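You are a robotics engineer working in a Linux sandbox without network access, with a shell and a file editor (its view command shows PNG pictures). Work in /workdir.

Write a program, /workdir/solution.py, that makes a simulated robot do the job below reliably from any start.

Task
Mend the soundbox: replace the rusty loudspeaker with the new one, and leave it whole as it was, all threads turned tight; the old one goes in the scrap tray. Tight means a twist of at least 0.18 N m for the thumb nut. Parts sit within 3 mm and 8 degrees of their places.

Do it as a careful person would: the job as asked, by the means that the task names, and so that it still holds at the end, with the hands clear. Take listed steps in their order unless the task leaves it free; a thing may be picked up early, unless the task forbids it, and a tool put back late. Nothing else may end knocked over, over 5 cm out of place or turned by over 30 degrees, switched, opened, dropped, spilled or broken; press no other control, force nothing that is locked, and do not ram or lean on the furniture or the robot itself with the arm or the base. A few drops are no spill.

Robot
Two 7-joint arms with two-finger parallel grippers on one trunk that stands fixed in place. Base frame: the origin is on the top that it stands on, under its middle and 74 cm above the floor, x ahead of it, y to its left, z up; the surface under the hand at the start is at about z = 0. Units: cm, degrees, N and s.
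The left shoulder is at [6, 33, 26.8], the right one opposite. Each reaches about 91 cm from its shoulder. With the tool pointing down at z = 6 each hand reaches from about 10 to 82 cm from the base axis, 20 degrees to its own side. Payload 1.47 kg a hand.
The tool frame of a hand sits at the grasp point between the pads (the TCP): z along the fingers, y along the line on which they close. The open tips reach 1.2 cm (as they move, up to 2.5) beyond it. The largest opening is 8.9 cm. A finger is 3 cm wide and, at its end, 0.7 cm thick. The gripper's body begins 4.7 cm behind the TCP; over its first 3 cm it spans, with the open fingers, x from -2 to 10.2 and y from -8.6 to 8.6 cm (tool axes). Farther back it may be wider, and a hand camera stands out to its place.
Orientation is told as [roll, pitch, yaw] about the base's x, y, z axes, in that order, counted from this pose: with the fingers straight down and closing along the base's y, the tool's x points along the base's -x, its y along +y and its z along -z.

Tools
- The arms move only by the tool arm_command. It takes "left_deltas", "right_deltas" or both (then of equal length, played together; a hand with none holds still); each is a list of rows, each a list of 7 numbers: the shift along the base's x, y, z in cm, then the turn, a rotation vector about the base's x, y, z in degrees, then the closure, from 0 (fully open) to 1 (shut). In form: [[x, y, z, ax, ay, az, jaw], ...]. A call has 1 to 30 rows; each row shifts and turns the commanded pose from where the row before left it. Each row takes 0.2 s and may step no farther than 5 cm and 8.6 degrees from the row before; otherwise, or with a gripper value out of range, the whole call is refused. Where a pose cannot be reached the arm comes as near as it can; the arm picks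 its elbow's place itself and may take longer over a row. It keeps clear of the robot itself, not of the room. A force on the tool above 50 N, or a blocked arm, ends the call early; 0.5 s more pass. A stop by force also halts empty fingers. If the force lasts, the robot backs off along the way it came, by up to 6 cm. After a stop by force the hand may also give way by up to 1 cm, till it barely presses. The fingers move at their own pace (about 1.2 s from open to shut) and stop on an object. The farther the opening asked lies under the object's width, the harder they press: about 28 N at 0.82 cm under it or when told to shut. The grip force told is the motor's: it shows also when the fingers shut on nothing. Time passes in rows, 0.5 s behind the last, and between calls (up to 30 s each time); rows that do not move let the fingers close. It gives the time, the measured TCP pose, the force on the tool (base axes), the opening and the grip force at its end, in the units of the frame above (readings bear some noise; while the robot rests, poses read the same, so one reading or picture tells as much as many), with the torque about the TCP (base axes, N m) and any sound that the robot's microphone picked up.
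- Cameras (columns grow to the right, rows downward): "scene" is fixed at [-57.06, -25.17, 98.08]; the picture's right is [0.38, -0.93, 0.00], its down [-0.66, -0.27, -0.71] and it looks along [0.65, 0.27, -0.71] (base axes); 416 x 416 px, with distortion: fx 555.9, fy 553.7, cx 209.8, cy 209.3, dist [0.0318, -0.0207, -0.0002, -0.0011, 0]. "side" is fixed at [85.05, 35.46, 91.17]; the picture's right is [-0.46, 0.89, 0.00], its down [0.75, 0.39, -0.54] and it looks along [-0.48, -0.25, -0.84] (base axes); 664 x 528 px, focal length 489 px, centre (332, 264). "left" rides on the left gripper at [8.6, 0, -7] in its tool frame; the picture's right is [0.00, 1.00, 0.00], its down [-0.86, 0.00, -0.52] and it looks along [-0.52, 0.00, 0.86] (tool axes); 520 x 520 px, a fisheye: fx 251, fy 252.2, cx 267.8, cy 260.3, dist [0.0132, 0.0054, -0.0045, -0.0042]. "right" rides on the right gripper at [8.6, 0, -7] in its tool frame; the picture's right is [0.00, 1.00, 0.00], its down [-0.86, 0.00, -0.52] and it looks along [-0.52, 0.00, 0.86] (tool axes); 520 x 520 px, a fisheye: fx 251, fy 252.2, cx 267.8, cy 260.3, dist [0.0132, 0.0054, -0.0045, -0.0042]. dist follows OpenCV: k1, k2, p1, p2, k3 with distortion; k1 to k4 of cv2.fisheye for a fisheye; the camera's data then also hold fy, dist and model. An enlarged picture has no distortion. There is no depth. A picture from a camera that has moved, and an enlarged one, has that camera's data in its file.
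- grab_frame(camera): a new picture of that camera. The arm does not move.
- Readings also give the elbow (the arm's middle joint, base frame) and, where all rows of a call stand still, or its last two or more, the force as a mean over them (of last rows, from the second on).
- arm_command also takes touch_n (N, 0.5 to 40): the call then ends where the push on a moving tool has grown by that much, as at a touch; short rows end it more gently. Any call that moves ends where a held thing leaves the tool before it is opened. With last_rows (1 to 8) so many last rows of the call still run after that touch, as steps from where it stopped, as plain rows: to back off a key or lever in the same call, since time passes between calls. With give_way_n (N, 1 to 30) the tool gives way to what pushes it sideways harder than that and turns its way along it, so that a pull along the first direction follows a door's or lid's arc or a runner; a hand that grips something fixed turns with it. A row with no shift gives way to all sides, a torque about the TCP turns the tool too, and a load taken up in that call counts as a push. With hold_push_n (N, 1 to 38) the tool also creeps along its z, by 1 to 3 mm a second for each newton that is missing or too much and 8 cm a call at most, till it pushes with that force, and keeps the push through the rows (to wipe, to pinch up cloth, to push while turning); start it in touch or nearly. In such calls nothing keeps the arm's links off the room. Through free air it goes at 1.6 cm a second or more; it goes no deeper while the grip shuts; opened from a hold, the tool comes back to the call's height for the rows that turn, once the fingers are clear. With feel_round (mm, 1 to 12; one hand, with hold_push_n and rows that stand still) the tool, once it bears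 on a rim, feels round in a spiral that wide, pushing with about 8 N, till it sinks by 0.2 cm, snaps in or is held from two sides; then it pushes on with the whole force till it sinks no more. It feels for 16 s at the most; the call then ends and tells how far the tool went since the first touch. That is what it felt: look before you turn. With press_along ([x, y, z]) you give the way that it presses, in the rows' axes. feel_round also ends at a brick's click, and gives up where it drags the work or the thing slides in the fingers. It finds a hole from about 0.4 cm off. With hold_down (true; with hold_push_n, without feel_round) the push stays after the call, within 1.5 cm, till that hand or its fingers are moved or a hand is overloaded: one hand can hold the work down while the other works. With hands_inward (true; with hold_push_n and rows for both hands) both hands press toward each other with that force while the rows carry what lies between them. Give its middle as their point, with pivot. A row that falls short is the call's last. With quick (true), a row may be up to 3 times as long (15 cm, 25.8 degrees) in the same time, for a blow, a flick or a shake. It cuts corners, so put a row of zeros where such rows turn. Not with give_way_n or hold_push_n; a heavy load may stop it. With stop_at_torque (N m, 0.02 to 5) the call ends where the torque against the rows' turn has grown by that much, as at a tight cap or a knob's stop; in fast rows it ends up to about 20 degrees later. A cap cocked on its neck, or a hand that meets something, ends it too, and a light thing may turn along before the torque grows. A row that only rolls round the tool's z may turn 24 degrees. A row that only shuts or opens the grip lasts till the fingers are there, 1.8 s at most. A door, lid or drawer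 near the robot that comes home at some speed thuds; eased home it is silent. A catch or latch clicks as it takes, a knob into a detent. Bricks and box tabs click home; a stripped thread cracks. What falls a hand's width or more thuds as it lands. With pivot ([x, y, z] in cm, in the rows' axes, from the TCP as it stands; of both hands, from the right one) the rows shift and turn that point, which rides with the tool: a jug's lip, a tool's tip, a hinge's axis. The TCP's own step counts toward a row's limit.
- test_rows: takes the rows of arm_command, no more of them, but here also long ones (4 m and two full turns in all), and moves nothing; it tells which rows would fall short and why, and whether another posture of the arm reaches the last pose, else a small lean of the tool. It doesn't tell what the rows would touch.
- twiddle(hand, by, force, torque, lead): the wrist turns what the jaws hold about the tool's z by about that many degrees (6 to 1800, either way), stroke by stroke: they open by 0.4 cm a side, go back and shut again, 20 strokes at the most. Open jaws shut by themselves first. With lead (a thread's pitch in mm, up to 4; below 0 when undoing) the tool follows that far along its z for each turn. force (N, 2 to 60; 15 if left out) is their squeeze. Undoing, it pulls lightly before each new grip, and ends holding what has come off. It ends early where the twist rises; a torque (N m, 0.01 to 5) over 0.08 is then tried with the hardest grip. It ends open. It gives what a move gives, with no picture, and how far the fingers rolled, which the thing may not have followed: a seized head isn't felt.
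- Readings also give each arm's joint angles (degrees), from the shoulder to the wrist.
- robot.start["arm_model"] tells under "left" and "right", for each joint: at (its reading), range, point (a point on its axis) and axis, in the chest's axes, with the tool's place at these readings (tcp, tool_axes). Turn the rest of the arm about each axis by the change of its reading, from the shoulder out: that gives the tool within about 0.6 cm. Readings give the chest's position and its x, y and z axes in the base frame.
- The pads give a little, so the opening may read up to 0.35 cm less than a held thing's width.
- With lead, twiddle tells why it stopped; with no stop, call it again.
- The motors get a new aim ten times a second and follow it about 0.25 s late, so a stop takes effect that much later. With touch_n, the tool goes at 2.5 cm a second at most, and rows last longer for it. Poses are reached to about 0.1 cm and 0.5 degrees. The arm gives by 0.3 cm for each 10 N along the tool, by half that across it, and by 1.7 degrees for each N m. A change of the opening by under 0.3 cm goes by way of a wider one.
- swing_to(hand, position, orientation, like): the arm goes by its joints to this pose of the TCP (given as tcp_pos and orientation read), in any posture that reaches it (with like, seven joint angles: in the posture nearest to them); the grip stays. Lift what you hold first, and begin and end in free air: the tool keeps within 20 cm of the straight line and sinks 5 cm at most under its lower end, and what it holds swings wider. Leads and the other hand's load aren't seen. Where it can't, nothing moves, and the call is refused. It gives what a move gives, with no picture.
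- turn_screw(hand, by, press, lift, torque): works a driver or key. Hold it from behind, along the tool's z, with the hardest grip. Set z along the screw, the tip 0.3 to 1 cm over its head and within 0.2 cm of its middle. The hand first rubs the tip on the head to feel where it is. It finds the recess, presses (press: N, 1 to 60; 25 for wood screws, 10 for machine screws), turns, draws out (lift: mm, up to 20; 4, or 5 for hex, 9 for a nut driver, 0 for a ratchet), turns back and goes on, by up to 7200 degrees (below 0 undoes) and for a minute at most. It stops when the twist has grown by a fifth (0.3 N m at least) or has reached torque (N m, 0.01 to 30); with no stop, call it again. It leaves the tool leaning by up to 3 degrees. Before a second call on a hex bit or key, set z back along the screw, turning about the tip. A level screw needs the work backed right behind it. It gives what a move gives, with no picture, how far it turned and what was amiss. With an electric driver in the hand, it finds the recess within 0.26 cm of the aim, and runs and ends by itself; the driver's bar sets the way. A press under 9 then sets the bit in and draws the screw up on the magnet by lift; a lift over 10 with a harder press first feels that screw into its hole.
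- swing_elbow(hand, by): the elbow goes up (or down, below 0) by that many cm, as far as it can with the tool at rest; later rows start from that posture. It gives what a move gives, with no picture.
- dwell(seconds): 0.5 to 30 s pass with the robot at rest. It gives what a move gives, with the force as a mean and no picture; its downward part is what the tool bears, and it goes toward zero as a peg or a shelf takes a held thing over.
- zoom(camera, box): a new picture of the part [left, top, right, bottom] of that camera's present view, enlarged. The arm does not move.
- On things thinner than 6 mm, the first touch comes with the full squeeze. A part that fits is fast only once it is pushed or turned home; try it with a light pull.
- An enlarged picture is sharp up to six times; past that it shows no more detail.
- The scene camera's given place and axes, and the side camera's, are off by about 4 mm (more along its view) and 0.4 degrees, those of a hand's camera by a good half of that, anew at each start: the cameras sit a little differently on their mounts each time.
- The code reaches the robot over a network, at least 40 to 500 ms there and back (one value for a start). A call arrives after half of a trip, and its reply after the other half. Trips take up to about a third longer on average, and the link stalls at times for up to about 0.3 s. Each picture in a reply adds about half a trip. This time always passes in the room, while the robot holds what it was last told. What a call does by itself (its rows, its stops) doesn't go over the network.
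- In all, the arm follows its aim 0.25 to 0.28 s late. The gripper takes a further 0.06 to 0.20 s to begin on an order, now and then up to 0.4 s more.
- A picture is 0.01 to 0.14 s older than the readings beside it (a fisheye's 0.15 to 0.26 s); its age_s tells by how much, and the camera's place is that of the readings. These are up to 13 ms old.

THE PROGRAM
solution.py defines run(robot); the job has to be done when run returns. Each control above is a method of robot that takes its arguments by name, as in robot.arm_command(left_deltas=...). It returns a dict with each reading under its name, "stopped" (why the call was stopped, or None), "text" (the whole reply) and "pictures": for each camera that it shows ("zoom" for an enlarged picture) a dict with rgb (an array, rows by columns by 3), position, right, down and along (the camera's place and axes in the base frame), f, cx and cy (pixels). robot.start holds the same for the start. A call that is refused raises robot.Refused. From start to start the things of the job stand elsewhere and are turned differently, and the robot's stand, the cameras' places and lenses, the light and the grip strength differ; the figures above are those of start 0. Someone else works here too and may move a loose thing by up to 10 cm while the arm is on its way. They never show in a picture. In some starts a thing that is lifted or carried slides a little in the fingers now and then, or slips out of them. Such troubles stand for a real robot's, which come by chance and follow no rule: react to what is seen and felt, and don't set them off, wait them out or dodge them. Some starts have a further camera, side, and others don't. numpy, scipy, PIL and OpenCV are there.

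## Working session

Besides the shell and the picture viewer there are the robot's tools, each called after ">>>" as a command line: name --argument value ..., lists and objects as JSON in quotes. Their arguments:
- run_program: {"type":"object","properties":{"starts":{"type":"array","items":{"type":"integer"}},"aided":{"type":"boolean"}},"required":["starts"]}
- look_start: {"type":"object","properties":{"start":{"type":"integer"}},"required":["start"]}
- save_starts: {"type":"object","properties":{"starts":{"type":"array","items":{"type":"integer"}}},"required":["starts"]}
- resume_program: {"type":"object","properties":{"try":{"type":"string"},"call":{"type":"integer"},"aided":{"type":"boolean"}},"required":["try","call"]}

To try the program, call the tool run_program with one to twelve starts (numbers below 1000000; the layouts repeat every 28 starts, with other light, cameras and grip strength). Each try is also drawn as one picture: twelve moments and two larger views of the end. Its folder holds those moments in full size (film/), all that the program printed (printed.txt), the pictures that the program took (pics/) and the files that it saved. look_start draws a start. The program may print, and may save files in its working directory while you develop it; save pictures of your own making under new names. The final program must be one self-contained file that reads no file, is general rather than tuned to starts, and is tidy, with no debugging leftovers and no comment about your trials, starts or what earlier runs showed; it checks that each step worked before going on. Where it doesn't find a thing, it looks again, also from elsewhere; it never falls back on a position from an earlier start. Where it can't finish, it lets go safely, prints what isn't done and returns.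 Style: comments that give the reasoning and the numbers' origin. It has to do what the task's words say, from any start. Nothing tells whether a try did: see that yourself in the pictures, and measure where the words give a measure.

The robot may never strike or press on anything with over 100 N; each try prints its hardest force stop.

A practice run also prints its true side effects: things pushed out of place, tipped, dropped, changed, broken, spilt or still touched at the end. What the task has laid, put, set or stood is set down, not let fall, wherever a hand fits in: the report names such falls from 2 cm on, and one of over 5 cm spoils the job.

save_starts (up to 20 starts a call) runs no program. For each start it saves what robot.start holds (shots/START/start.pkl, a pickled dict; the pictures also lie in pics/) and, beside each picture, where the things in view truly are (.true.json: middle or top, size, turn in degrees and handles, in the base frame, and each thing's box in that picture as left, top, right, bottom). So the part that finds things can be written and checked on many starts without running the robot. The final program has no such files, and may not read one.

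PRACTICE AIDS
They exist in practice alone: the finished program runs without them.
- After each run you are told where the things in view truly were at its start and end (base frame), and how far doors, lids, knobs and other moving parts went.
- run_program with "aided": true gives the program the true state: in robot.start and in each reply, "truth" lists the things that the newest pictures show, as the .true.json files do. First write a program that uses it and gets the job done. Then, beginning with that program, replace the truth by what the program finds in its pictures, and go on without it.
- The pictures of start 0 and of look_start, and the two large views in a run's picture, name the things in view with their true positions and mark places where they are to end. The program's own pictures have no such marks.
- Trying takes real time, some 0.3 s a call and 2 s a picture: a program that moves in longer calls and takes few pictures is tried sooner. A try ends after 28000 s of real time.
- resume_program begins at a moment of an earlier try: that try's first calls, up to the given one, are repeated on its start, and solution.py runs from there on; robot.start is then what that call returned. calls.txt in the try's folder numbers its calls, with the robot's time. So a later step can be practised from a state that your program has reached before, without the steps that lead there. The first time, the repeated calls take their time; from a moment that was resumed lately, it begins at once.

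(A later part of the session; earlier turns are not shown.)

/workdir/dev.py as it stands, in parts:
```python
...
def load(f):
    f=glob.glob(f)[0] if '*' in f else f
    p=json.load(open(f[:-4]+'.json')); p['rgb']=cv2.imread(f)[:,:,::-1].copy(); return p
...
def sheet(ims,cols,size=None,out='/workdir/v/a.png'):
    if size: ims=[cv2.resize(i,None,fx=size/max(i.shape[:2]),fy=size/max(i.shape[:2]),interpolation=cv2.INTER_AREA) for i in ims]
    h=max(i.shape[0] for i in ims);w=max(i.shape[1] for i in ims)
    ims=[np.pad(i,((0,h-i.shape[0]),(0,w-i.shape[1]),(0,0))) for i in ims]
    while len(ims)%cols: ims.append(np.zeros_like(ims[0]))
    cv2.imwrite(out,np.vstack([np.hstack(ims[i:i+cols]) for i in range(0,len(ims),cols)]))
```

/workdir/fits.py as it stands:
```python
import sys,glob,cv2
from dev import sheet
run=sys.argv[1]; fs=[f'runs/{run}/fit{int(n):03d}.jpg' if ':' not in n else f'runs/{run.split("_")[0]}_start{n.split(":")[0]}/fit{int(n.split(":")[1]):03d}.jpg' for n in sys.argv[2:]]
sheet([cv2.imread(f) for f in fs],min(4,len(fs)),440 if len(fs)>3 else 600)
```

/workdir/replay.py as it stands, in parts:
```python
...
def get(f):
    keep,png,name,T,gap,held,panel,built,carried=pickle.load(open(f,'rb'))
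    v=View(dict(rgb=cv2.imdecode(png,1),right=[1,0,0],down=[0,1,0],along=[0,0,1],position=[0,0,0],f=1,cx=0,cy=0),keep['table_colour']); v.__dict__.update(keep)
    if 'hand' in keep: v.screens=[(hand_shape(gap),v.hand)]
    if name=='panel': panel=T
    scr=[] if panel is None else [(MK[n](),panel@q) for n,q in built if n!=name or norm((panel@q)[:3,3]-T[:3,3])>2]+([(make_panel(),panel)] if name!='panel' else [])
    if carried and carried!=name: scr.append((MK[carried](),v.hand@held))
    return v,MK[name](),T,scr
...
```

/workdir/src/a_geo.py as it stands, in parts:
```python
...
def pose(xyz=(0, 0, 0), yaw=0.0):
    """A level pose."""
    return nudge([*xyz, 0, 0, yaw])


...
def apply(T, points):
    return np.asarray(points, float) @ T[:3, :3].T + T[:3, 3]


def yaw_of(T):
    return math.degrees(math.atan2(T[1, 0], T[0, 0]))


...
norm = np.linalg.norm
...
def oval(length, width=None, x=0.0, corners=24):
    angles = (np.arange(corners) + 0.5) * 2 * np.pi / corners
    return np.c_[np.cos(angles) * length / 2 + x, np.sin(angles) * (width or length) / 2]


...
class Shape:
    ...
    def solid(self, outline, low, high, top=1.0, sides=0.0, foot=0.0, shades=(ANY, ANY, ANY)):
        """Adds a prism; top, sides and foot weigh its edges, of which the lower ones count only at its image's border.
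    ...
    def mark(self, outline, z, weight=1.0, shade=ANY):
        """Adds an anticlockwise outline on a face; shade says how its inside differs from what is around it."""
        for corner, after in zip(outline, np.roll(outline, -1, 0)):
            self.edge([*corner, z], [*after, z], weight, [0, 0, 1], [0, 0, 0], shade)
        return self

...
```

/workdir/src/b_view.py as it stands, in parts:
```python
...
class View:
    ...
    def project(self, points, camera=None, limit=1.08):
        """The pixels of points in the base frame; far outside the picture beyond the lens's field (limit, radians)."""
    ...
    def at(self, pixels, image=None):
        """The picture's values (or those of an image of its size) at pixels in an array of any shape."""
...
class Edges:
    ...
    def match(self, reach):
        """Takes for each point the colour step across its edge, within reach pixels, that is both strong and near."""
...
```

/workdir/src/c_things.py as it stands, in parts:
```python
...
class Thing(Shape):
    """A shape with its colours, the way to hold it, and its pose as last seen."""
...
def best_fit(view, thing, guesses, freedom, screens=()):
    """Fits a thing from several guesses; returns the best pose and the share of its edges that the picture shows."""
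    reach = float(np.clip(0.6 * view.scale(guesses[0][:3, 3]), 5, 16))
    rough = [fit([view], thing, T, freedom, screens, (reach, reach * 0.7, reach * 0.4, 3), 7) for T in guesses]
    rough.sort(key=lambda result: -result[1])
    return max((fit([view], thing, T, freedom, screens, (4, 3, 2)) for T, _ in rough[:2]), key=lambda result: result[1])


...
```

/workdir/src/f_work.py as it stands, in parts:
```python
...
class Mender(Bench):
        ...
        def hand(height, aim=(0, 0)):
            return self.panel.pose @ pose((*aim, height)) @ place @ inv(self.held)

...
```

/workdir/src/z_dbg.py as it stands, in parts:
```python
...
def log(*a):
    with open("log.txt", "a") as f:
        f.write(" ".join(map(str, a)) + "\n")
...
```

```bash
cd /workdir; sed -n 22,100p runs/015_start0/log.txt | cut -c1-190
```

```text
STEP take off the thumb nut
37 l arm 4  [39.15 16.64 19.07] [0.0, 0.0, 76.8] F [0.5, 0.0, 0.3] gap 8.85 j -2 -76  
   fit 9  panel [38.25 12.70 0.01] yaw 76.7 tilt 0.1 edges 0.89 col 0.70
40 l arm 3  [39.60 18.35 17.08] [0.0, 0.0, 76.8] F [-0.2, -0.7, -0.5] gap 8.85 j -4 -79  
41 l arm 1  [39.60 18.34 17.09] [0.0, 0.0, 76.8] F [1.3, -0.5, -0.2] gap 4.76 j -3 -79  
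   fit 10  thumb nut [39.58 18.28 7.47] yaw 92.1 tilt 2.7 edges 0.80 col 0.71
44 l arm 10 {'touch_n': 5} [39.68 18.33 12.60] [0.0, 0.0, 76.8] F [-0.1, 0.0, 0.4] gap 4.76 j -4 -79  
   fit 11  thumb nut [39.60 18.26 7.49] yaw 61.7 tilt 0.5 edges 0.89 col 0.76
48 l arm 11 {'touch_n': 5} [39.57 18.18 10.15] [0.0, 0.0, 76.2] F [-0.9, -0.1, 0.3] gap 4.76 j -4 -79  
49 l arm 2  [39.54 18.30 10.29] [0.0, 0.0, 76.8] F [-0.1, 0.3, -0.2] gap 4.76 j -4 -79  
50 l arm 1  [39.63 18.34 10.28] [0.0, 0.0, 76.8] F [-0.4, -0.8, 0.6] gap 4.76 j -4 -79  
51 l arm 1  [39.67 18.23 10.28] [0.0, 0.0, 76.7] F [0.7, 0.5, -1.1] gap 4.76 j -4 -79  
52 l arm 1  [39.58 18.20 10.19] [0.0, 0.0, 76.7] F [0.2, -0.1, -0.1] gap 4.76 j -3 -79  
118 l twi 0 {'by': -1800} [39.57 18.43 10.37] [0.2, 0.1, -43.2] F [0.5, -0.6, -0.3] gap 3.87 j 22 157  ['fingers rolled: -960.0', 'strokes: 6']
192 l twi 0 {'by': -1800} [39.62 18.43 10.51] [-0.5, 0.7, -43.3] F [-0.1, -0.1, 0.2] gap 3.87 j 23 156  ['fingers rolled: -900.0', 'strokes: 6']
238 l twi 0 {'by': -1800} [39.57 18.47 11.07] [-0.8, 0.8, -43.1] F [-0.3, 1.2, -0.9] gap 2.62 j 23 156 it has come off its thread and is still held ['fingers rolled: -540.0', 'strokes: 4']
239 l arm 1  [39.57 18.47 11.07] [-0.8, 0.8, -43.1] F [0.1, -0.3, -0.6] gap 2.62 j 23 156  
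241 l arm 2 {'touch_n': 15} [39.60 18.44 14.29] [-0.8, 0.8, -43.1] F [-0.7, -0.4, 0.3] gap 2.62 j 22 155  
   fit 12 held thumb nut [39.45 18.47 11.57] yaw -59.0 tilt 2.2 edges 0.82 col 0.00
   held [-0.10 -0.04 -2.72 -0.48 1.08 -16.02]
249 l arm 28  [19.95 12.09 14.28] [0.3, -1.3, 123.8] F [-0.4, 0.3, -0.2] gap 2.62 j 3 -2  
   fit 13 held thumb nut [20.03 12.03 11.59] yaw 108.2 tilt 0.6 edges 0.80 col 0.00
   held [-0.15 -0.04 -2.68 -0.33 1.81 -15.71]
255 l arm 24 {'touch_n': 4} [19.94 11.97 3.28] [0.2, -1.8, 123.8] F [0.4, 0.9, -0.1] gap 2.62 j 5 -2  
257 l arm 10 {'touch_n': 2.5} [19.92 11.99 2.89] [0.2, -1.8, 123.8] F [-0.3, 0.2, 0.7] gap 2.62 j 5 -2 stopped in row 7 (left hand): the force on the tool changed by as much as was asked; th
259 l arm 1  [19.92 11.99 2.88] [0.2, -1.8, 123.8] F [-0.5, -0.1, 0.5] gap 4.21 j 5 -2  
260 l arm 4  [19.95 12.07 12.72] [0.2, -1.7, 123.8] F [0.7, -0.1, -1.3] gap 4.21 j 4 -3  
   fit 14  thumb nut [19.91 12.06 0.22] yaw 108.0 tilt 0.9 edges 0.85 col 1.00
STEP take off the thumb nut
262 l arm 3  [19.95 12.05 18.95] [0.2, -1.8, 123.8] F [0.4, 0.0, -0.2] gap 4.21 j 4 -3  
265 l arm 9  [39.18 16.64 18.96] [-0.1, 0.1, 76.8] F [-0.3, -0.1, -0.2] gap 4.21 j -23 -70  
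   fit 15  panel [38.25 12.68 0.03] yaw 76.7 tilt 0.1 edges 0.89 col 0.70
268 l arm 6  [36.82 6.88 17.07] [-0.1, 0.1, 76.8] F [-0.2, 0.3, -0.3] gap 4.21 j -16 -61  
269 l arm 1  [36.82 6.89 17.07] [-0.1, 0.1, 76.8] F [0.0, 0.0, 0.1] gap 4.79 j -16 -61  
   fit 16  thumb nut [36.95 6.82 7.50] yaw 91.7 tilt 0.8 edges 0.76 col 0.51
271 l arm 1  [36.88 6.96 18.04] [-0.1, 0.2, 76.8] F [-0.3, -0.2, -0.3] gap 4.79 j -16 -61  
   fit 17  panel [38.55 13.67 0.09] yaw 76.7 tilt 0.1 edges 0.32 col 0.72
   fit 18  panel [39.08 15.94 0.10] yaw 76.7 tilt 0.1 edges 0.32 col 0.60
   fit 19  thumb nut [36.93 6.71 7.71] yaw 1.2 tilt 1.7 edges 0.87 col 0.51
   fit 20  thumb nut [6.09 27.02 0.49] yaw -0.3 tilt 38.2 edges 0.60 col 0.30
   fit 21  panel [38.25 13.89 -0.28] yaw 77.1 tilt 0.0 edges 0.26 col 0.68
   fit 22  panel [38.24 13.90 -0.30] yaw 77.1 tilt 0.0 edges 0.24 col 0.67
   fit 23  thumb nut [56.99 32.78 0.65] yaw -1.6 tilt 23.8 edges 0.24 col 0.85
   fit 24  thumb nut [47.05 -23.87 0.50] yaw 0.5 tilt 14.4 edges 0.15 col 0.83
   fit 25  panel [37.75 11.82 -0.07] yaw 76.8 tilt 0.0 edges 0.44 col 0.60
   fit 26  panel [37.96 13.12 0.02] yaw 76.9 tilt 0.0 edges 0.58 col 0.60
   fit 27  thumb nut [55.30 33.52 0.47] yaw -1.0 tilt 15.6 edges 0.32 col 0.68
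   fit 28  thumb nut [4.54 27.20 0.18] yaw -0.1 tilt 23.8 edges 0.22 col 0.67
   fit 29  panel [38.10 12.57 -0.15] yaw 77.2 tilt 0.1 edges 0.96 col 0.68
   fit 30  thumb nut [56.76 33.39 0.23] yaw -0.1 tilt 10.2 edges 0.17 col 0.83
   fit 31  thumb nut [64.91 41.21 0.79] yaw 2.2 tilt 23.6 edges 0.23 col 0.83
285 l arm 9  [36.87 6.99 38.84] [-0.1, 0.1, 76.8] F [0.5, 0.4, -1.3] gap 4.79 j -15 -60  
289 l arm 14  [6.03 -2.98 39.14] [0.0, -0.1, -19.9] F [-0.9, 0.2, -0.2] gap 4.79 j 2 -111  
   fit 32  thumb nut [36.44 6.65 7.82] yaw 0.0 tilt 1.5 edges 0.71 col 0.51
   fit 33  thumb nut [55.76 33.08 0.42] yaw -0.7 tilt 22.8 edges 0.22 col 0.83
296 l arm 21  [40.24 44.10 38.86] [0.0, 0.2, 88.1] F [0.2, 0.3, -0.3] gap 4.79 j -44 -85  
   fit 34  thumb nut [56.48 33.60 0.51] yaw -0.9 tilt 14.6 edges 0.13 col 0.83
   fit 35  thumb nut [64.22 40.41 0.14] yaw 0.3 tilt 9.1 edges 0.13 col 0.69
304 l arm 24  [6.04 -15.08 39.12] [0.4, -0.4, 34.7] F [0.3, 0.4, -0.2] gap 4.79 j 15 -55  
   fit 36  thumb nut [56.27 32.43 0.59] yaw -1.0 tilt 14.8 edges 0.25 col 0.77
   fit 37  thumb nut [36.95 6.64 7.51] yaw 0.5 tilt 2.1 edges 0.72 col 0.60
311 l arm 24  [38.94 16.49 19.04] [-0.3, 0.3, 77.0] F [0.2, 0.3, 0.6] gap 4.79 j -22 -70  
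   fit 38  panel [38.26 12.64 0.02] yaw 76.7 tilt 0.1 edges 0.89 col 0.70
314 l arm 6  [36.94 6.88 17.02] [0.0, -0.2, 77.0] F [-0.4, -0.6, 0.7] gap 4.79 j -15 -60  
315 l arm 1  [36.94 6.90 17.03] [0.0, -0.2, 77.0] F [0.7, -0.1, -0.4] gap 4.79 j -15 -60  
   fit 39  thumb nut [36.92 6.78 7.57] yaw 91.7 tilt 0.1 edges 0.79 col 0.51
317 l arm 1  [36.95 6.85 17.99] [0.0, -0.2, 77.0] F [-0.5, 0.0, 0.4] gap 4.79 j -14 -60  
   fit 40  panel [38.56 13.68 0.04] yaw 76.7 tilt 0.1 edges 0.32 col 0.72
   fit 41  panel [38.65 14.10 0.04] yaw 76.7 tilt 0.2 edges 0.34 col 0.64
   fit 42  thumb nut [36.93 6.71 7.65] yaw 1.5 tilt 1.4 edges 0.88 col 0.51
   fit 43  thumb nut [46.90 -11.58 -0.01] yaw -0.0 tilt 0.2 edges 0.40 col 0.73
   fit 44  panel [37.79 11.72 -0.20] yaw 77.1 tilt 0.0 edges 0.52 col 0.67
   fit 45  panel [38.25 13.90 -0.31] yaw 77.1 tilt 0.0 edges 0.24 col 0.67
   fit 46  thumb nut [56.95 32.78 0.67] yaw -1.9 tilt 24.0 edges 0.39 col 0.85
   fit 47  thumb nut [51.54 0.95 0.70] yaw 1.7 tilt 23.3 edges 0.14 col 0.63
   fit 48  panel [37.75 11.82 -0.07] yaw 76.8 tilt 0.0 edges 0.43 col 0.60
   fit 49  panel [37.96 13.13 0.02] yaw 76.9 tilt 0.1 edges 0.59 col 0.60
   fit 50  thumb nut [55.30 33.52 0.47] yaw -1.0 tilt 15.5 edges 0.36 col 0.68
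   fit 51  thumb nut [36.54 7.30 7.23] yaw -6.5 tilt 1.8 edges 0.89 col 0.64
```

```bash
cd /workdir; sed -n 140,236p runs/015_start0/log.txt | cut -c1-170
```

```text
   fit 78  thumb nut [36.92 6.80 7.59] yaw 91.7 tilt 0.1 edges 0.79 col 0.60
386 l arm 10 {'touch_n': 5} [36.91 6.85 12.59] [-0.1, 0.0, 76.6] F [0.2, 0.1, -0.2] gap 4.79 j -13 -62  
   fit 79  thumb nut [36.94 6.77 7.51] yaw 91.6 tilt 0.2 edges 0.83 col 0.60
389 l arm 11 {'touch_n': 5} [36.90 6.79 10.31] [-0.1, 0.0, 76.6] F [0.1, 0.7, -0.5] gap 4.79 j -12 -63  
390 l arm 2  [36.90 6.78 10.32] [-0.1, 0.0, 76.6] F [-0.5, 0.8, -0.3] gap 4.79 j -12 -63  
457 l twi 0 {'by': -1800} [36.89 6.97 10.53] [0.3, -0.4, -73.5] F [0.1, 1.0, -0.4] gap 3.86 j 13 146  ['fingers rolled: -930.0', 'strokes: 6']
531 l twi 0 {'by': -1800} [36.89 6.93 10.66] [0.8, -0.3, -63.6] F [-0.4, 0.7, -0.4] gap 3.86 j 21 157  ['fingers rolled: -910.0', 'strokes: 6']
593 l twi 0 {'by': -1800} [36.81 7.01 10.72] [-0.1, 0.0, 110.8] F [0.2, -0.1, 0.8] gap 3.96 j 19 -30 it turns too hard, or the strokes slip, at about 0.55 N m ['fingers r
675 l twi 0 {'by': -1800} [36.83 6.90 10.75] [-0.2, -0.5, 63.7] F [0.0, -0.6, -0.8] gap 3.85 j 18 -76  ['fingers rolled: -378.0', 'strokes: 9']
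715 l twi 0 {'by': -1800} [36.79 6.95 11.35] [0.7, -0.1, -61.9] F [0.7, 0.5, -0.4] gap 2.61 j 23 158 it has come off its thread and is still held ['fingers rolled: -412.0
716 l arm 1  [36.78 6.95 11.34] [0.7, -0.1, -61.9] F [0.5, 0.0, -0.6] gap 2.61 j 23 158  
718 l arm 2 {'touch_n': 15} [36.75 6.94 14.32] [0.7, -0.1, -61.9] F [-0.5, 0.4, -0.5] gap 2.61 j 22 157  
   fit 80 held thumb nut [36.73 6.98 11.44] yaw -45.5 tilt 1.3 edges 0.78 col 0.00
   held [-0.05 -0.03 -2.87 0.54 -0.07 16.37]
724 l arm 17  [33.94 36.05 14.24] [-0.7, 0.1, -173.7] F [0.1, -0.4, -0.3] gap 2.61 j -22 13  
   fit 81 held thumb nut [33.55 36.07 10.94] yaw -157.1 tilt 0.2 edges 0.68 col 0.00
   held [0.39 -0.02 -3.30 0.64 -0.05 16.51]
730 l arm 23 {'touch_n': 4} [34.46 35.92 4.04] [-0.7, 0.1, -173.7] F [0.2, 0.1, 0.5] gap 2.61 j -27 11  
733 l arm 11 {'touch_n': 2.5} [34.36 36.01 3.05] [-0.5, -0.4, -173.7] F [0.0, -0.6, 0.7] gap 2.61 j -28 9 stopped in row 11 (left hand): the force on the tool changed by 
734 l arm 1  [34.36 36.01 3.04] [-0.5, -0.4, -173.7] F [0.7, 0.3, 0.5] gap 4.22 j -28 9  
736 l arm 5  [34.29 36.01 13.24] [-0.5, -0.3, -173.7] F [0.1, 0.3, 0.2] gap 4.22 j -22 12  
   fit 82  thumb nut [34.25 36.07 -0.09] yaw -157.0 tilt 0.6 edges 0.49 col 1.00
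   fit 83  thumb nut [34.42 36.02 0.09] yaw -5.0 tilt 3.3 edges 0.71 col 1.00
STEP take off the rear cover
740 l arm 3  [34.38 36.07 19.07] [-0.5, -0.3, -173.6] F [-0.6, -0.3, 0.0] gap 4.22 j -19 12  
744 l arm 17  [39.19 16.56 19.00] [-0.1, -0.1, 76.7] F [0.3, -0.1, -0.3] gap 4.22 j -26 -69  
   fit 84  panel [38.20 12.65 0.02] yaw 76.5 tilt 0.1 edges 0.89 col 0.70
746 l arm 4  [38.13 12.63 17.06] [-0.1, -0.2, 76.7] F [1.1, -0.7, 0.7] gap 4.22 j -23 -65  
748 l arm 1  [38.13 12.64 17.06] [-0.1, -0.1, 76.7] F [0.5, 0.5, -0.3] gap 3.79 j -23 -65  
   fit 85  rear cover [38.21 12.65 2.85] yaw 76.6 tilt 0.0 edges 0.95 col 0.74
751 l arm 10 {'touch_n': 5} [38.24 12.66 12.53] [-0.1, -0.1, 76.3] F [0.4, 0.2, 0.4] gap 3.79 j -24 -67  
   fit 86  rear cover [38.20 12.68 2.85] yaw 76.5 tilt 0.1 edges 0.91 col 0.66
755 l arm 11 {'touch_n': 5} [38.27 12.61 10.17] [0.3, 0.2, 76.3] F [-0.8, 0.1, 0.6] gap 3.79 j -24 -69  
756 l arm 2  [38.21 12.70 10.16] [-0.1, -0.1, 76.8] F [-0.6, 0.5, 0.0] gap 3.79 j -24 -68  
758 l arm 1  [38.22 12.70 10.16] [-0.1, -0.1, 76.8] F [-0.7, 0.2, 0.1] gap 1.6 j -24 -68  
762 l arm 4 {'touch_n': 15} [38.21 12.69 18.81] [-0.1, -0.1, 76.8] F [0.1, 0.9, -1.1] gap 1.6 j -22 -65  
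   fit 87 held rear cover [38.23 12.64 11.48] yaw 76.5 tilt 0.1 edges 0.95 col 0.00
   held [-0.06 -0.01 -7.33 0.26 0.08 -0.33]
769 l arm 23  [58.01 21.95 18.80] [-0.1, -0.2, -132.2] F [0.1, -0.4, 0.0] gap 1.6 j -34 52  
   fit 88 held rear cover [58.01 22.01 11.47] yaw -132.6 tilt 0.2 edges 0.92 col 0.00
   held [-0.06 -0.03 -7.33 0.15 0.13 -0.41]
775 l arm 24 {'touch_n': 4} [57.97 21.87 7.94] [-0.1, -0.2, -131.7] F [0.2, -0.2, -0.9] gap 1.6 j -29 48  
778 l arm 10 {'touch_n': 2.5} [57.98 21.98 7.32] [-0.2, -0.1, -131.7] F [0.5, -0.1, -0.2] gap 1.6 j -29 48 stopped in row 10 (left hand): the force on the tool changed by
780 l arm 1  [57.99 21.97 7.32] [-0.2, -0.1, -131.7] F [-0.9, 0.5, 0.7] gap 3.17 j -29 48  
781 l arm 5  [57.96 21.99 17.27] [-0.2, -0.1, -131.7] F [0.1, 0.0, -0.3] gap 3.17 j -32 53  
   fit 89  rear cover [58.01 22.02 -0.03] yaw -132.0 tilt 0.3 edges 0.95 col 0.87
STEP take off the clamp strap
783 l arm 1  [57.99 21.99 19.06] [-0.2, -0.1, -131.7] F [0.5, 0.9, -0.4] gap 3.17 j -32 54  
789 l arm 23  [39.12 16.58 19.08] [-0.2, 0.0, 76.5] F [-0.3, 0.0, -0.5] gap 3.17 j -25 -70  
   fit 90  panel [38.20 12.67 0.05] yaw 76.5 tilt 0.1 edges 0.94 col 0.68
791 l arm 4  [38.13 12.68 15.71] [0.0, -0.1, 76.6] F [0.4, 0.4, -0.1] gap 3.17 j -22 -66  
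792 l arm 1  [38.13 12.69 15.70] [0.0, -0.1, 76.6] F [-0.4, -0.2, -1.1] gap 3.99 j -22 -66  
   fit 91  clamp strap [38.19 12.64 5.95] yaw 76.6 tilt 0.4 edges 0.82 col 0.76
796 l arm 10 {'touch_n': 5} [38.35 12.62 11.27] [0.0, -0.1, 76.6] F [0.1, -0.1, -0.1] gap 3.99 j -23 -68  
   fit 92  clamp strap [38.21 12.65 5.95] yaw 76.6 tilt 0.5 edges 0.89 col 0.93
800 l arm 12 {'touch_n': 5} [38.13 12.50 8.74] [0.0, -0.1, 76.6] F [0.2, 0.8, -0.1] gap 3.99 j -23 -69  
801 l arm 2  [38.33 12.70 8.74] [0.4, 0.2, 76.6] F [0.1, -0.4, 0.3] gap 3.99 j -23 -71  
802 l arm 1  [38.22 12.65 8.75] [0.0, 0.0, 76.6] F [-0.3, 0.5, 0.0] gap 3.99 j -23 -70  
803 l arm 1  [38.22 12.65 8.76] [0.0, -0.1, 76.6] F [-0.6, 0.1, 1.0] gap 1.81 j -23 -70  
806 l arm 3 {'touch_n': 15} [38.28 12.68 14.37] [0.0, 0.0, 76.6] F [0.0, -0.7, -0.1] gap 1.81 j -21 -67  
   fit 93 held clamp strap [38.31 12.67 11.55] yaw 76.2 tilt 0.5 edges 0.80 col 0.00
   held [-0.00 -0.03 -2.82 0.52 0.18 -0.45]
811 l arm 11  [11.84 8.01 14.27] [-0.7, -0.1, 103.2] F [0.5, -0.2, -0.3] gap 1.81 j 9 -4  
   fit 94 held clamp strap [11.92 8.04 11.41] yaw 103.0 tilt 0.4 edges 0.87 col 0.00
   held [0.01 -0.04 -2.86 0.47 -0.07 -0.30]
817 l arm 24 {'touch_n': 4} [12.00 8.03 3.46] [-0.3, 0.3, 103.7] F [0.2, 0.2, -1.2] gap 1.81 j 11 -4  
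820 l arm 10 {'touch_n': 2.5} [11.94 7.81 2.85] [-0.3, -0.1, 103.2] F [0.2, 0.4, 0.1] gap 1.81 j 11 -4 stopped in row 10 (left hand): the force on the tool changed by as 
821 l arm 1  [11.94 7.81 2.84] [-0.2, -0.1, 103.2] F [0.2, -0.4, -0.3] gap 3.41 j 11 -4  
823 l arm 5  [11.97 7.88 12.83] [-0.2, -0.1, 103.2] F [0.6, 0.0, -0.2] gap 3.41 j 9 -5  
   fit 95  clamp strap [11.96 7.89 -0.10] yaw 102.9 tilt 1.5 edges 0.82 col 1.00
STEP scrap the rusty loudspeaker
825 l arm 3  [12.02 7.93 19.00] [-0.2, 0.0, 103.2] F [0.1, -0.7, -0.1] gap 3.41 j 8 -6  
828 l arm 12  [39.03 16.57 19.04] [-0.2, -0.3, 76.5] F [-0.2, 0.1, 0.0] gap 3.41 j -28 -68  
   fit 96  panel [38.21 12.66 0.04] yaw 76.5 tilt 0.1 edges 0.96 col 0.70
831 l arm 5  [38.19 12.75 14.14] [0.2, 0.1, 76.6] F [-0.7, -1.0, -0.1] gap 3.41 j -27 -66  
833 l arm 1  [38.19 12.75 14.14] [0.1, 0.1, 76.6] F [-0.3, -0.1, -0.1] gap 5.81 j -27 -66  
   fit 97  rusty loudspeaker [38.21 12.66 2.82] yaw 76.5 tilt 0.1 edges 0.93 col 0.95
836 l arm 11 {'touch_n': 5} [38.18 12.62 9.55] [0.2, 0.1, 76.6] F [-0.1, 0.6, -0.1] gap 5.81 j -28 -69  
   fit 98  rusty loudspeaker [38.23 12.66 2.83] yaw 76.5 tilt 0.2 edges 0.89 col 0.78
840 l arm 11 {'touch_n': 5} [38.36 12.50 7.21] [-0.2, -0.2, 76.5] F [0.0, 1.2, 0.5] gap 5.81 j -27 -71  
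841 l arm 2  [38.19 12.66 7.10] [0.2, 0.1, 76.6] F [0.7, -0.2, -0.5] gap 5.81 j -27 -71  
843 l arm 1  [38.19 12.65 7.11] [0.1, 0.1, 76.5] F [-0.2, 0.0, 0.3] gap 3.6 j -27 -71  
847 l arm 4 {'touch_n': 15} [38.15 12.70 15.77] [0.1, 0.1, 76.5] F [-0.3, -0.1, -1.2] gap 3.6 j -29 -65  
   fit 99 held rusty loudspeaker [38.18 12.70 11.48] yaw 76.5 tilt 0.0 edges 0.92 col 0.00
   held [0.01 -0.04 -4.29 -0.17 -0.07 -0.12]
849 l arm 1  [38.17 12.66 16.79] [0.1, 0.1, 76.6] F [0.3, -0.4, -1.0] gap 3.6 j -28 -64  
852 l arm 12  [18.82 -8.34 16.86] [0.3, 0.1, 18.7] F [0.0, 0.1, -1.0] gap 3.6 j -10 -88  
   fit 100  scrap tray [13.12 -10.34 -0.09] yaw 18.4 tilt 0.1 edges 0.89 col 0.78
855 l arm 5  [13.09 -10.17 15.79] [-0.2, 0.0, 18.6] F [-0.4, -0.6, -1.7] gap 3.6 j -5 -80  
   fit 101 held rusty loudspeaker [13.09 -10.22 11.50] yaw 18.6 tilt 0.4 edges 0.85 col 0.00
   held [-0.02 -0.04 -4.29 -0.10 -0.28 -0.12]
861 l arm 23 {'touch_n': 4} [13.16 -10.36 5.28] [0.4, 0.5, 18.5] F [0.0, 0.5, -1.1] gap 3.6 j -7 -84  
863 l arm 10 {'touch_n': 2.5} [13.17 -10.41 4.70] [0.3, 0.3, 18.6] F [0.1, 0.4, 0.8] gap 3.6 j -7 -84 stopped in row 9 (left hand): the force on the tool changed by as mu
865 l arm 1  [13.17 -10.41 4.70] [0.3, 0.3, 18.6] F [0.0, -0.4, -0.1] gap 5.2 j -7 -84  
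866 l arm 4  [13.14 -10.30 14.67] [0.2, 0.3, 18.5] F [-0.6, 0.1, 0.0] gap 5.2 j -6 -81  
   fit 102  rusty loudspeaker [13.13 -10.41 0.40] yaw 18.6 tilt 0.2 edges 0.91 col 0.98
STEP fit the new loudspeaker
```

```bash
cd /workdir; python3 fits.py 015_start0 11 12 13 14 80 81 82 12:15; cat replay.py rv.py dev.py
```

```text
from dev import *
import pickle
g=lib('a','b','c'); globals().update(g)
MK={'panel':make_panel,'scrap tray':make_tray,'rear cover':make_cover,'clamp strap':make_strap,'thumb nut':make_nut,'new loudspeaker':lambda:make_speaker('new loudspeaker','brass'),'rusty loudspeaker':lambda:make_speaker('rusty loudspeaker','rust')}
def get(f):
    keep,png,name,T,gap,held,panel,built,carried=pickle.load(open(f,'rb'))
    v=View(dict(rgb=cv2.imdecode(png,1),right=[1,0,0],down=[0,1,0],along=[0,0,1],position=[0,0,0],f=1,cx=0,cy=0),keep['table_colour']); v.__dict__.update(keep)
    if 'hand' in keep: v.screens=[(hand_shape(gap),v.hand)]
    if name=='panel': panel=T
    scr=[] if panel is None else [(MK[n](),panel@q) for n,q in built if n!=name or norm((panel@q)[:3,3]-T[:3,3])>2]+([(make_panel(),panel)] if name!='panel' else [])
    if carried and carried!=name: scr.append((MK[carried](),v.hand@held))
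    return v,MK[name](),T,scr
if __name__=='__main__':
    for d in sys.argv[1:]:
        o=[]
        for f in sorted(glob.glob(f'runs/{d}/fit*.pkl')):
            v,t,T,scr=get(f)
            T2,e=best_fit(v,t,[T@pose((x,y,0)) for x,y in [(0,0),(.6,0),(-.6,0),(0,.6),(0,-.6)]],LOOSE if t.width else FLAT,scr)
            o.append(f"{f[-6:-4]}{t.name[0]}:{e:.2f},z{T2[2,3]:.1f}")
        print(d,' '.join(o))
from replay import *
ims=[]
for a in sys.argv[1:]:
    r,s,n=a.split(':'); v,t,T,scr=get(f'runs/{int(r):03d}_start{s}/fit{int(n):03d}.pkl')
    T2,e=best_fit(v,t,[T@pose((x,y,0)) for x,y in [(0,0),(.6,0),(-.6,0),(0,.6),(0,-.6)]],LOOSE if t.width else FLAT,scr)
    v.screens+=scr; im=draw(g,v,[(t,T2)],k=2); cv2.putText(im,f'{a} {e:.2f}',(9,40),0,1.2,(0,255,255),2); ims.append(im)
sheet(ims,min(len(ims),3),620)
import sys,glob,json,numpy as np,cv2
def lib(*names):
    g={'PIXEL_SHIFT':0.0}
    for f in sorted(glob.glob('/workdir/src/*.py')):
        if not names or f.split('/')[-1][0] in names: exec(compile(open(f).read(),f,'exec'),g)
    return g
def load(f):
    f=glob.glob(f)[0] if '*' in f else f
    p=json.load(open(f[:-4]+'.json')); p['rgb']=cv2.imread(f)[:,:,::-1].copy(); return p
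def draw(g,view,items,k=2,crop=None,match=False):
    im=cv2.resize(view.rgb[:,:,::-1].astype('u1'),None,fx=k,fy=k,interpolation=cv2.INTER_CUBIC)
    for it in items:
        shape,T=it[:2]; scr=[(s,t) for s,t,*_ in items if s is not shape]
        e=g['Edges'](view,shape,T,scr)
        if not len(e.points): continue
        e.match(2)
        for p,m,o in zip(e.pixels,e.matched,e.offset):
            q=(p+.5)*k-.5; cv2.circle(im,(int(q[0]*8),int(q[1]*8)),8,(0,255,0) if m and abs(o)<1.2 else (255,0,255),-1,cv2.LINE_AA,3)
    return im
def sheet(ims,cols,size=None,out='/workdir/v/a.png'):
    if size: ims=[cv2.resize(i,None,fx=size/max(i.shape[:2]),fy=size/max(i.shape[:2]),interpolation=cv2.INTER_AREA) for i in ims]
    h=max(i.shape[0] for i in ims);w=max(i.shape[1] for i in ims)
    ims=[np.pad(i,((0,h-i.shape[0]),(0,w-i.shape[1]),(0,0))) for i in ims]
    while len(ims)%cols: ims.append(np.zeros_like(ims[0]))
    cv2.imwrite(out,np.vstack([np.hstack(ims[i:i+cols]) for i in range(0,len(ims),cols)]))
```

View /workdir/v/a.png

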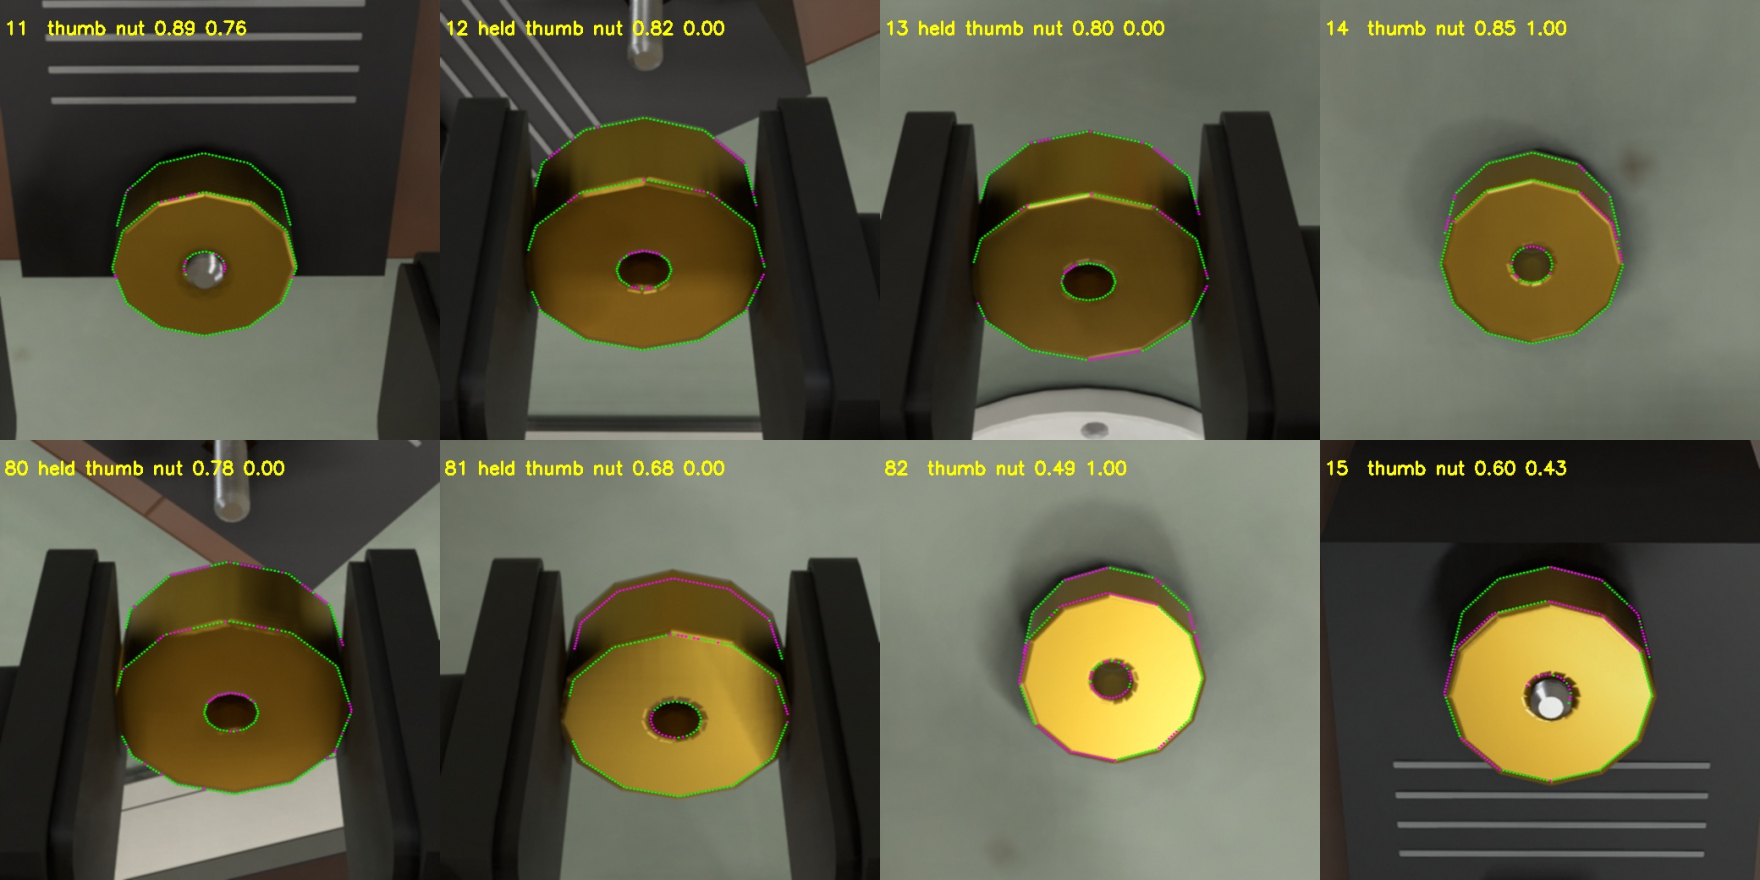

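```bash
cd /workdir; cat > nutdim.py <<'E'
from replay import *
# rectify the nut's top plane with z known
ims=[]
for f,z in [('015_start0/fit011',7.3),('015_start0/fit014',0),('015_start0/fit082',0),('015_start12/fit015',7.3),('015_start0/fit012',None),('015_start0/fit081',None)]:
    v,t,T,scr=get(f'runs/{f}.pkl')
    if z is None: z=v.hand[2,3]-(2.89 if '012' in f[-3:] else 3.02)
    top=T[:3,3]+[0,0,1.45]; ray=v.eye-top; top=top+ray/ray[2]*(z+1.45-top[2])
    P=pose(top,yaw_of(v.hand))
    a=np.linspace(-2.4,2.4,600); X,Y=np.meshgrid(a,a)
    im=v.at(v.project(apply(P,np.dstack([Y,X,0*X]))))[:,:,::-1].clip(0,255); im=(255*(im/255)**.7).astype('u1').copy()
    for r in (1.25,1.3,1.35):
        for s in (1,-1): cv2.line(im,(int(300+s*r*125),200),(int(300+s*r*125),230),(255,255,0),1);cv2.line(im,(200,int(300+s*r*125)),(230,int(300+s*r*125)),(255,255,0),1)
    ims.append(im)
sheet(ims,3)
E
python3 nutdim.py; python3 - <<'E'
import json,glob
for t in json.load(open(glob.glob('/workdir/shots/0/pics/*scene.true.json')[0])):
    print(t if isinstance(t,str) else {k:v for k,v in t.items() if k!='box'})
E
```

```text
time_s
things
```

View /workdir/v/a.png

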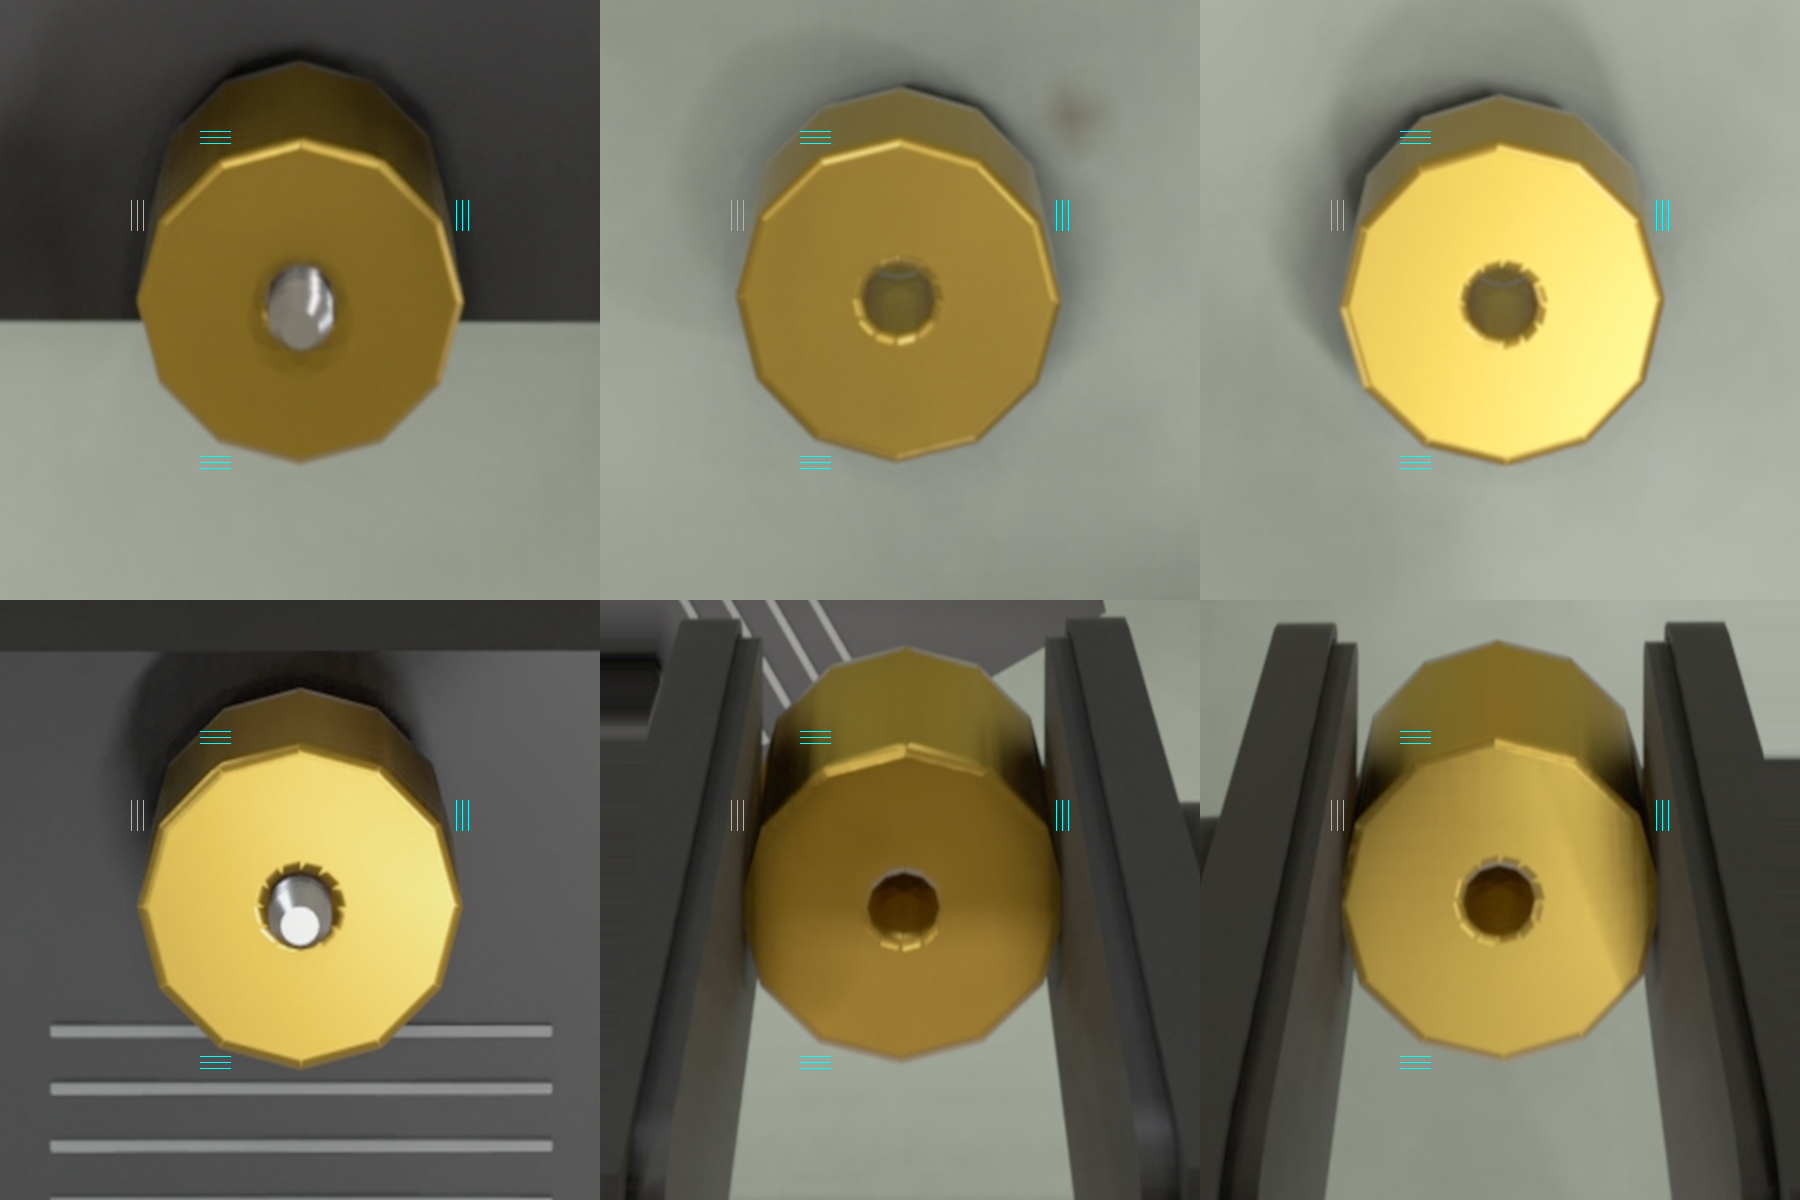

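```bash
cd /workdir; cat > nutfit.py <<'E'
from replay import *
import re
cases=[]
for run in ('015_start0','015_start12','015_start5'):
    for l in open(f'runs/{run}/log.txt'):
        m=re.match(r'\s+fit (\d+) (held)? ?thumb nut \[(.*?)\].*edges (\S+)',l)
        if m and float(m[4])>.45:
            v,t,T,scr=get(f'runs/{run}/fit{int(m[1]):03d}.pkl')
            if 'hand' not in v.__dict__ or norm(v.eye-T[:3,3])>22: continue
            z=7.3 if 6<T[2,3]<8.5 else 0
            if m[2]: z=v.hand[2,3]-(2.89 if int(m[1])<50 else 3.02)
            if sum(c[0]==run for c in cases)<(14 if run[-2:]=='t0' else 4): cases.append((run,m[1],v,T,scr,z))
print([c[0][-2:]+':'+c[1] for c in cases])
for D,lo,hi,Y,w in [(2.57,.5,1.45,(0,0,0),1),(2.61,.53,1.41,(1,0,-2),1),(2.61,.5,1.41,(1,0,-2),.3),(2.61,.46,1.41,(1,0,-2),.3),(2.59,.5,1.42,(1,0,-2),.3),(2.61,.5,1.41,(1,0,-1.5),.3)]:
    n=Thing('n',(2.6,2.6,1.45)); n.solid(oval(D,corners=12),lo,hi,foot=1,shades=(Y,(0,0,0),Y)).mark(oval(.58,corners=12),1.45,w)
    o=[best_fit(v,n,[T@pose((x,0,0)) for x in (0,.2,-.2)],(.6,.6,.3,1,1,8),scr) for _,_,v,T,scr,z in cases]
    print(D,lo,hi,Y,w); print('  dz',' '.join(f'{T[2,3]-c[5]:5.2f}' for (T,e),c in zip(o,cases))); print('  e ',' '.join(f'{e:5.2f}' for T,e in o))
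E
python3 nutfit.py
```

```text
['t0:10', 't0:11', 't0:12', 't0:13', 't0:14', 't0:16', 't0:19', 't0:39', 't0:42', 't0:54', 't0:57', 't0:78', 't0:79', 't0:80', '12:15', '12:17', '12:22', '12:24', 't5:12', 't5:14', 't5:16', 't5:18']
2.57 0.5 1.45 (0, 0, 0) 1
  dz  0.20  0.20  0.17  0.21  0.21  0.31  0.42  0.31  0.36  0.28  0.40  0.32  0.23  0.17 -0.01 -0.05 -0.08 -0.03  0.06 -0.00  0.06  0.06
  e   0.82  0.91  0.83  0.81  0.86  0.87  0.87  0.87  0.86  0.84  0.84  0.87  0.87  0.80  0.60  0.79  0.68  0.82  0.61  0.91  0.62  0.86
2.61 0.53 1.41 (1, 0, -2) 1
  dz  0.11  0.08  0.21  0.20  0.12  0.12  0.21  0.11  0.15  0.09  0.20  0.13  0.07  0.18  0.10 -0.19  0.06 -0.09  0.05 -0.05  0.05  0.04
  e   0.79  0.69  0.61  0.54  0.83  0.82  0.74  0.81  0.74  0.81  0.69  0.83  0.67  0.59  0.84  0.40  0.85  0.42  0.82  0.45  0.82  0.49
2.61 0.5 1.41 (1, 0, -2) 0.3
  dz  0.08  0.07  0.13  0.17  0.07  0.09  0.22  0.09  0.15  0.07  0.21  0.10  0.09  0.14  0.07 -0.20  0.02 -0.16  0.03 -0.06  0.03  0.00
  e   0.88  0.84  0.71  0.63  0.86  0.85  0.82  0.87  0.79  0.85  0.76  0.87  0.68  0.69  0.90  0.41  0.92  0.39  0.88  0.47  0.88  0.51
2.61 0.46 1.41 (1, 0, -2) 0.3
  dz  0.02  0.04  0.11  0.14  0.01  0.04  0.22  0.03  0.16  0.01  0.21  0.04  0.05  0.09  0.01 -0.17 -0.04 -0.15 -0.02 -0.06 -0.01 -0.03
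  e   0.84  0.82  0.80  0.70  0.88  0.83  0.80  0.84  0.79  0.83  0.82  0.84  0.71  0.75  0.81  0.40  0.80  0.45  0.83  0.50  0.85  0.50
2.59 0.5 1.42 (1, 0, -2) 0.3
  dz  0.16  0.12  0.17  0.21  0.17  0.17  0.32  0.17  0.26  0.14  0.31  0.18  0.14  0.17  0.15 -0.17  0.11 -0.14  0.12  0.02  0.12  0.06
  e   0.83  0.85  0.76  0.65  0.85  0.85  0.85  0.87  0.82  0.85  0.79  0.87  0.68  0.67  0.89  0.41  0.89  0.47  0.86  0.47  0.89  0.49
2.61 0.5 1.41 (1, 0, -1.5) 0.3
  dz  0.08  0.07  0.13  0.17  0.07  0.09  0.25  0.09  0.20  0.07  0.23  0.10  0.09  0.14 -0.26 -0.30 -0.31 -0.29  0.03 -0.12 -0.27 -0.08
  e   0.88  0.89  0.72  0.61  0.85  0.87  0.79  0.88  0.77  0.86  0.78  0.88  0.84  0.68  0.64  0.60  0.61  0.58  0.88  0.70  0.53  0.67
```

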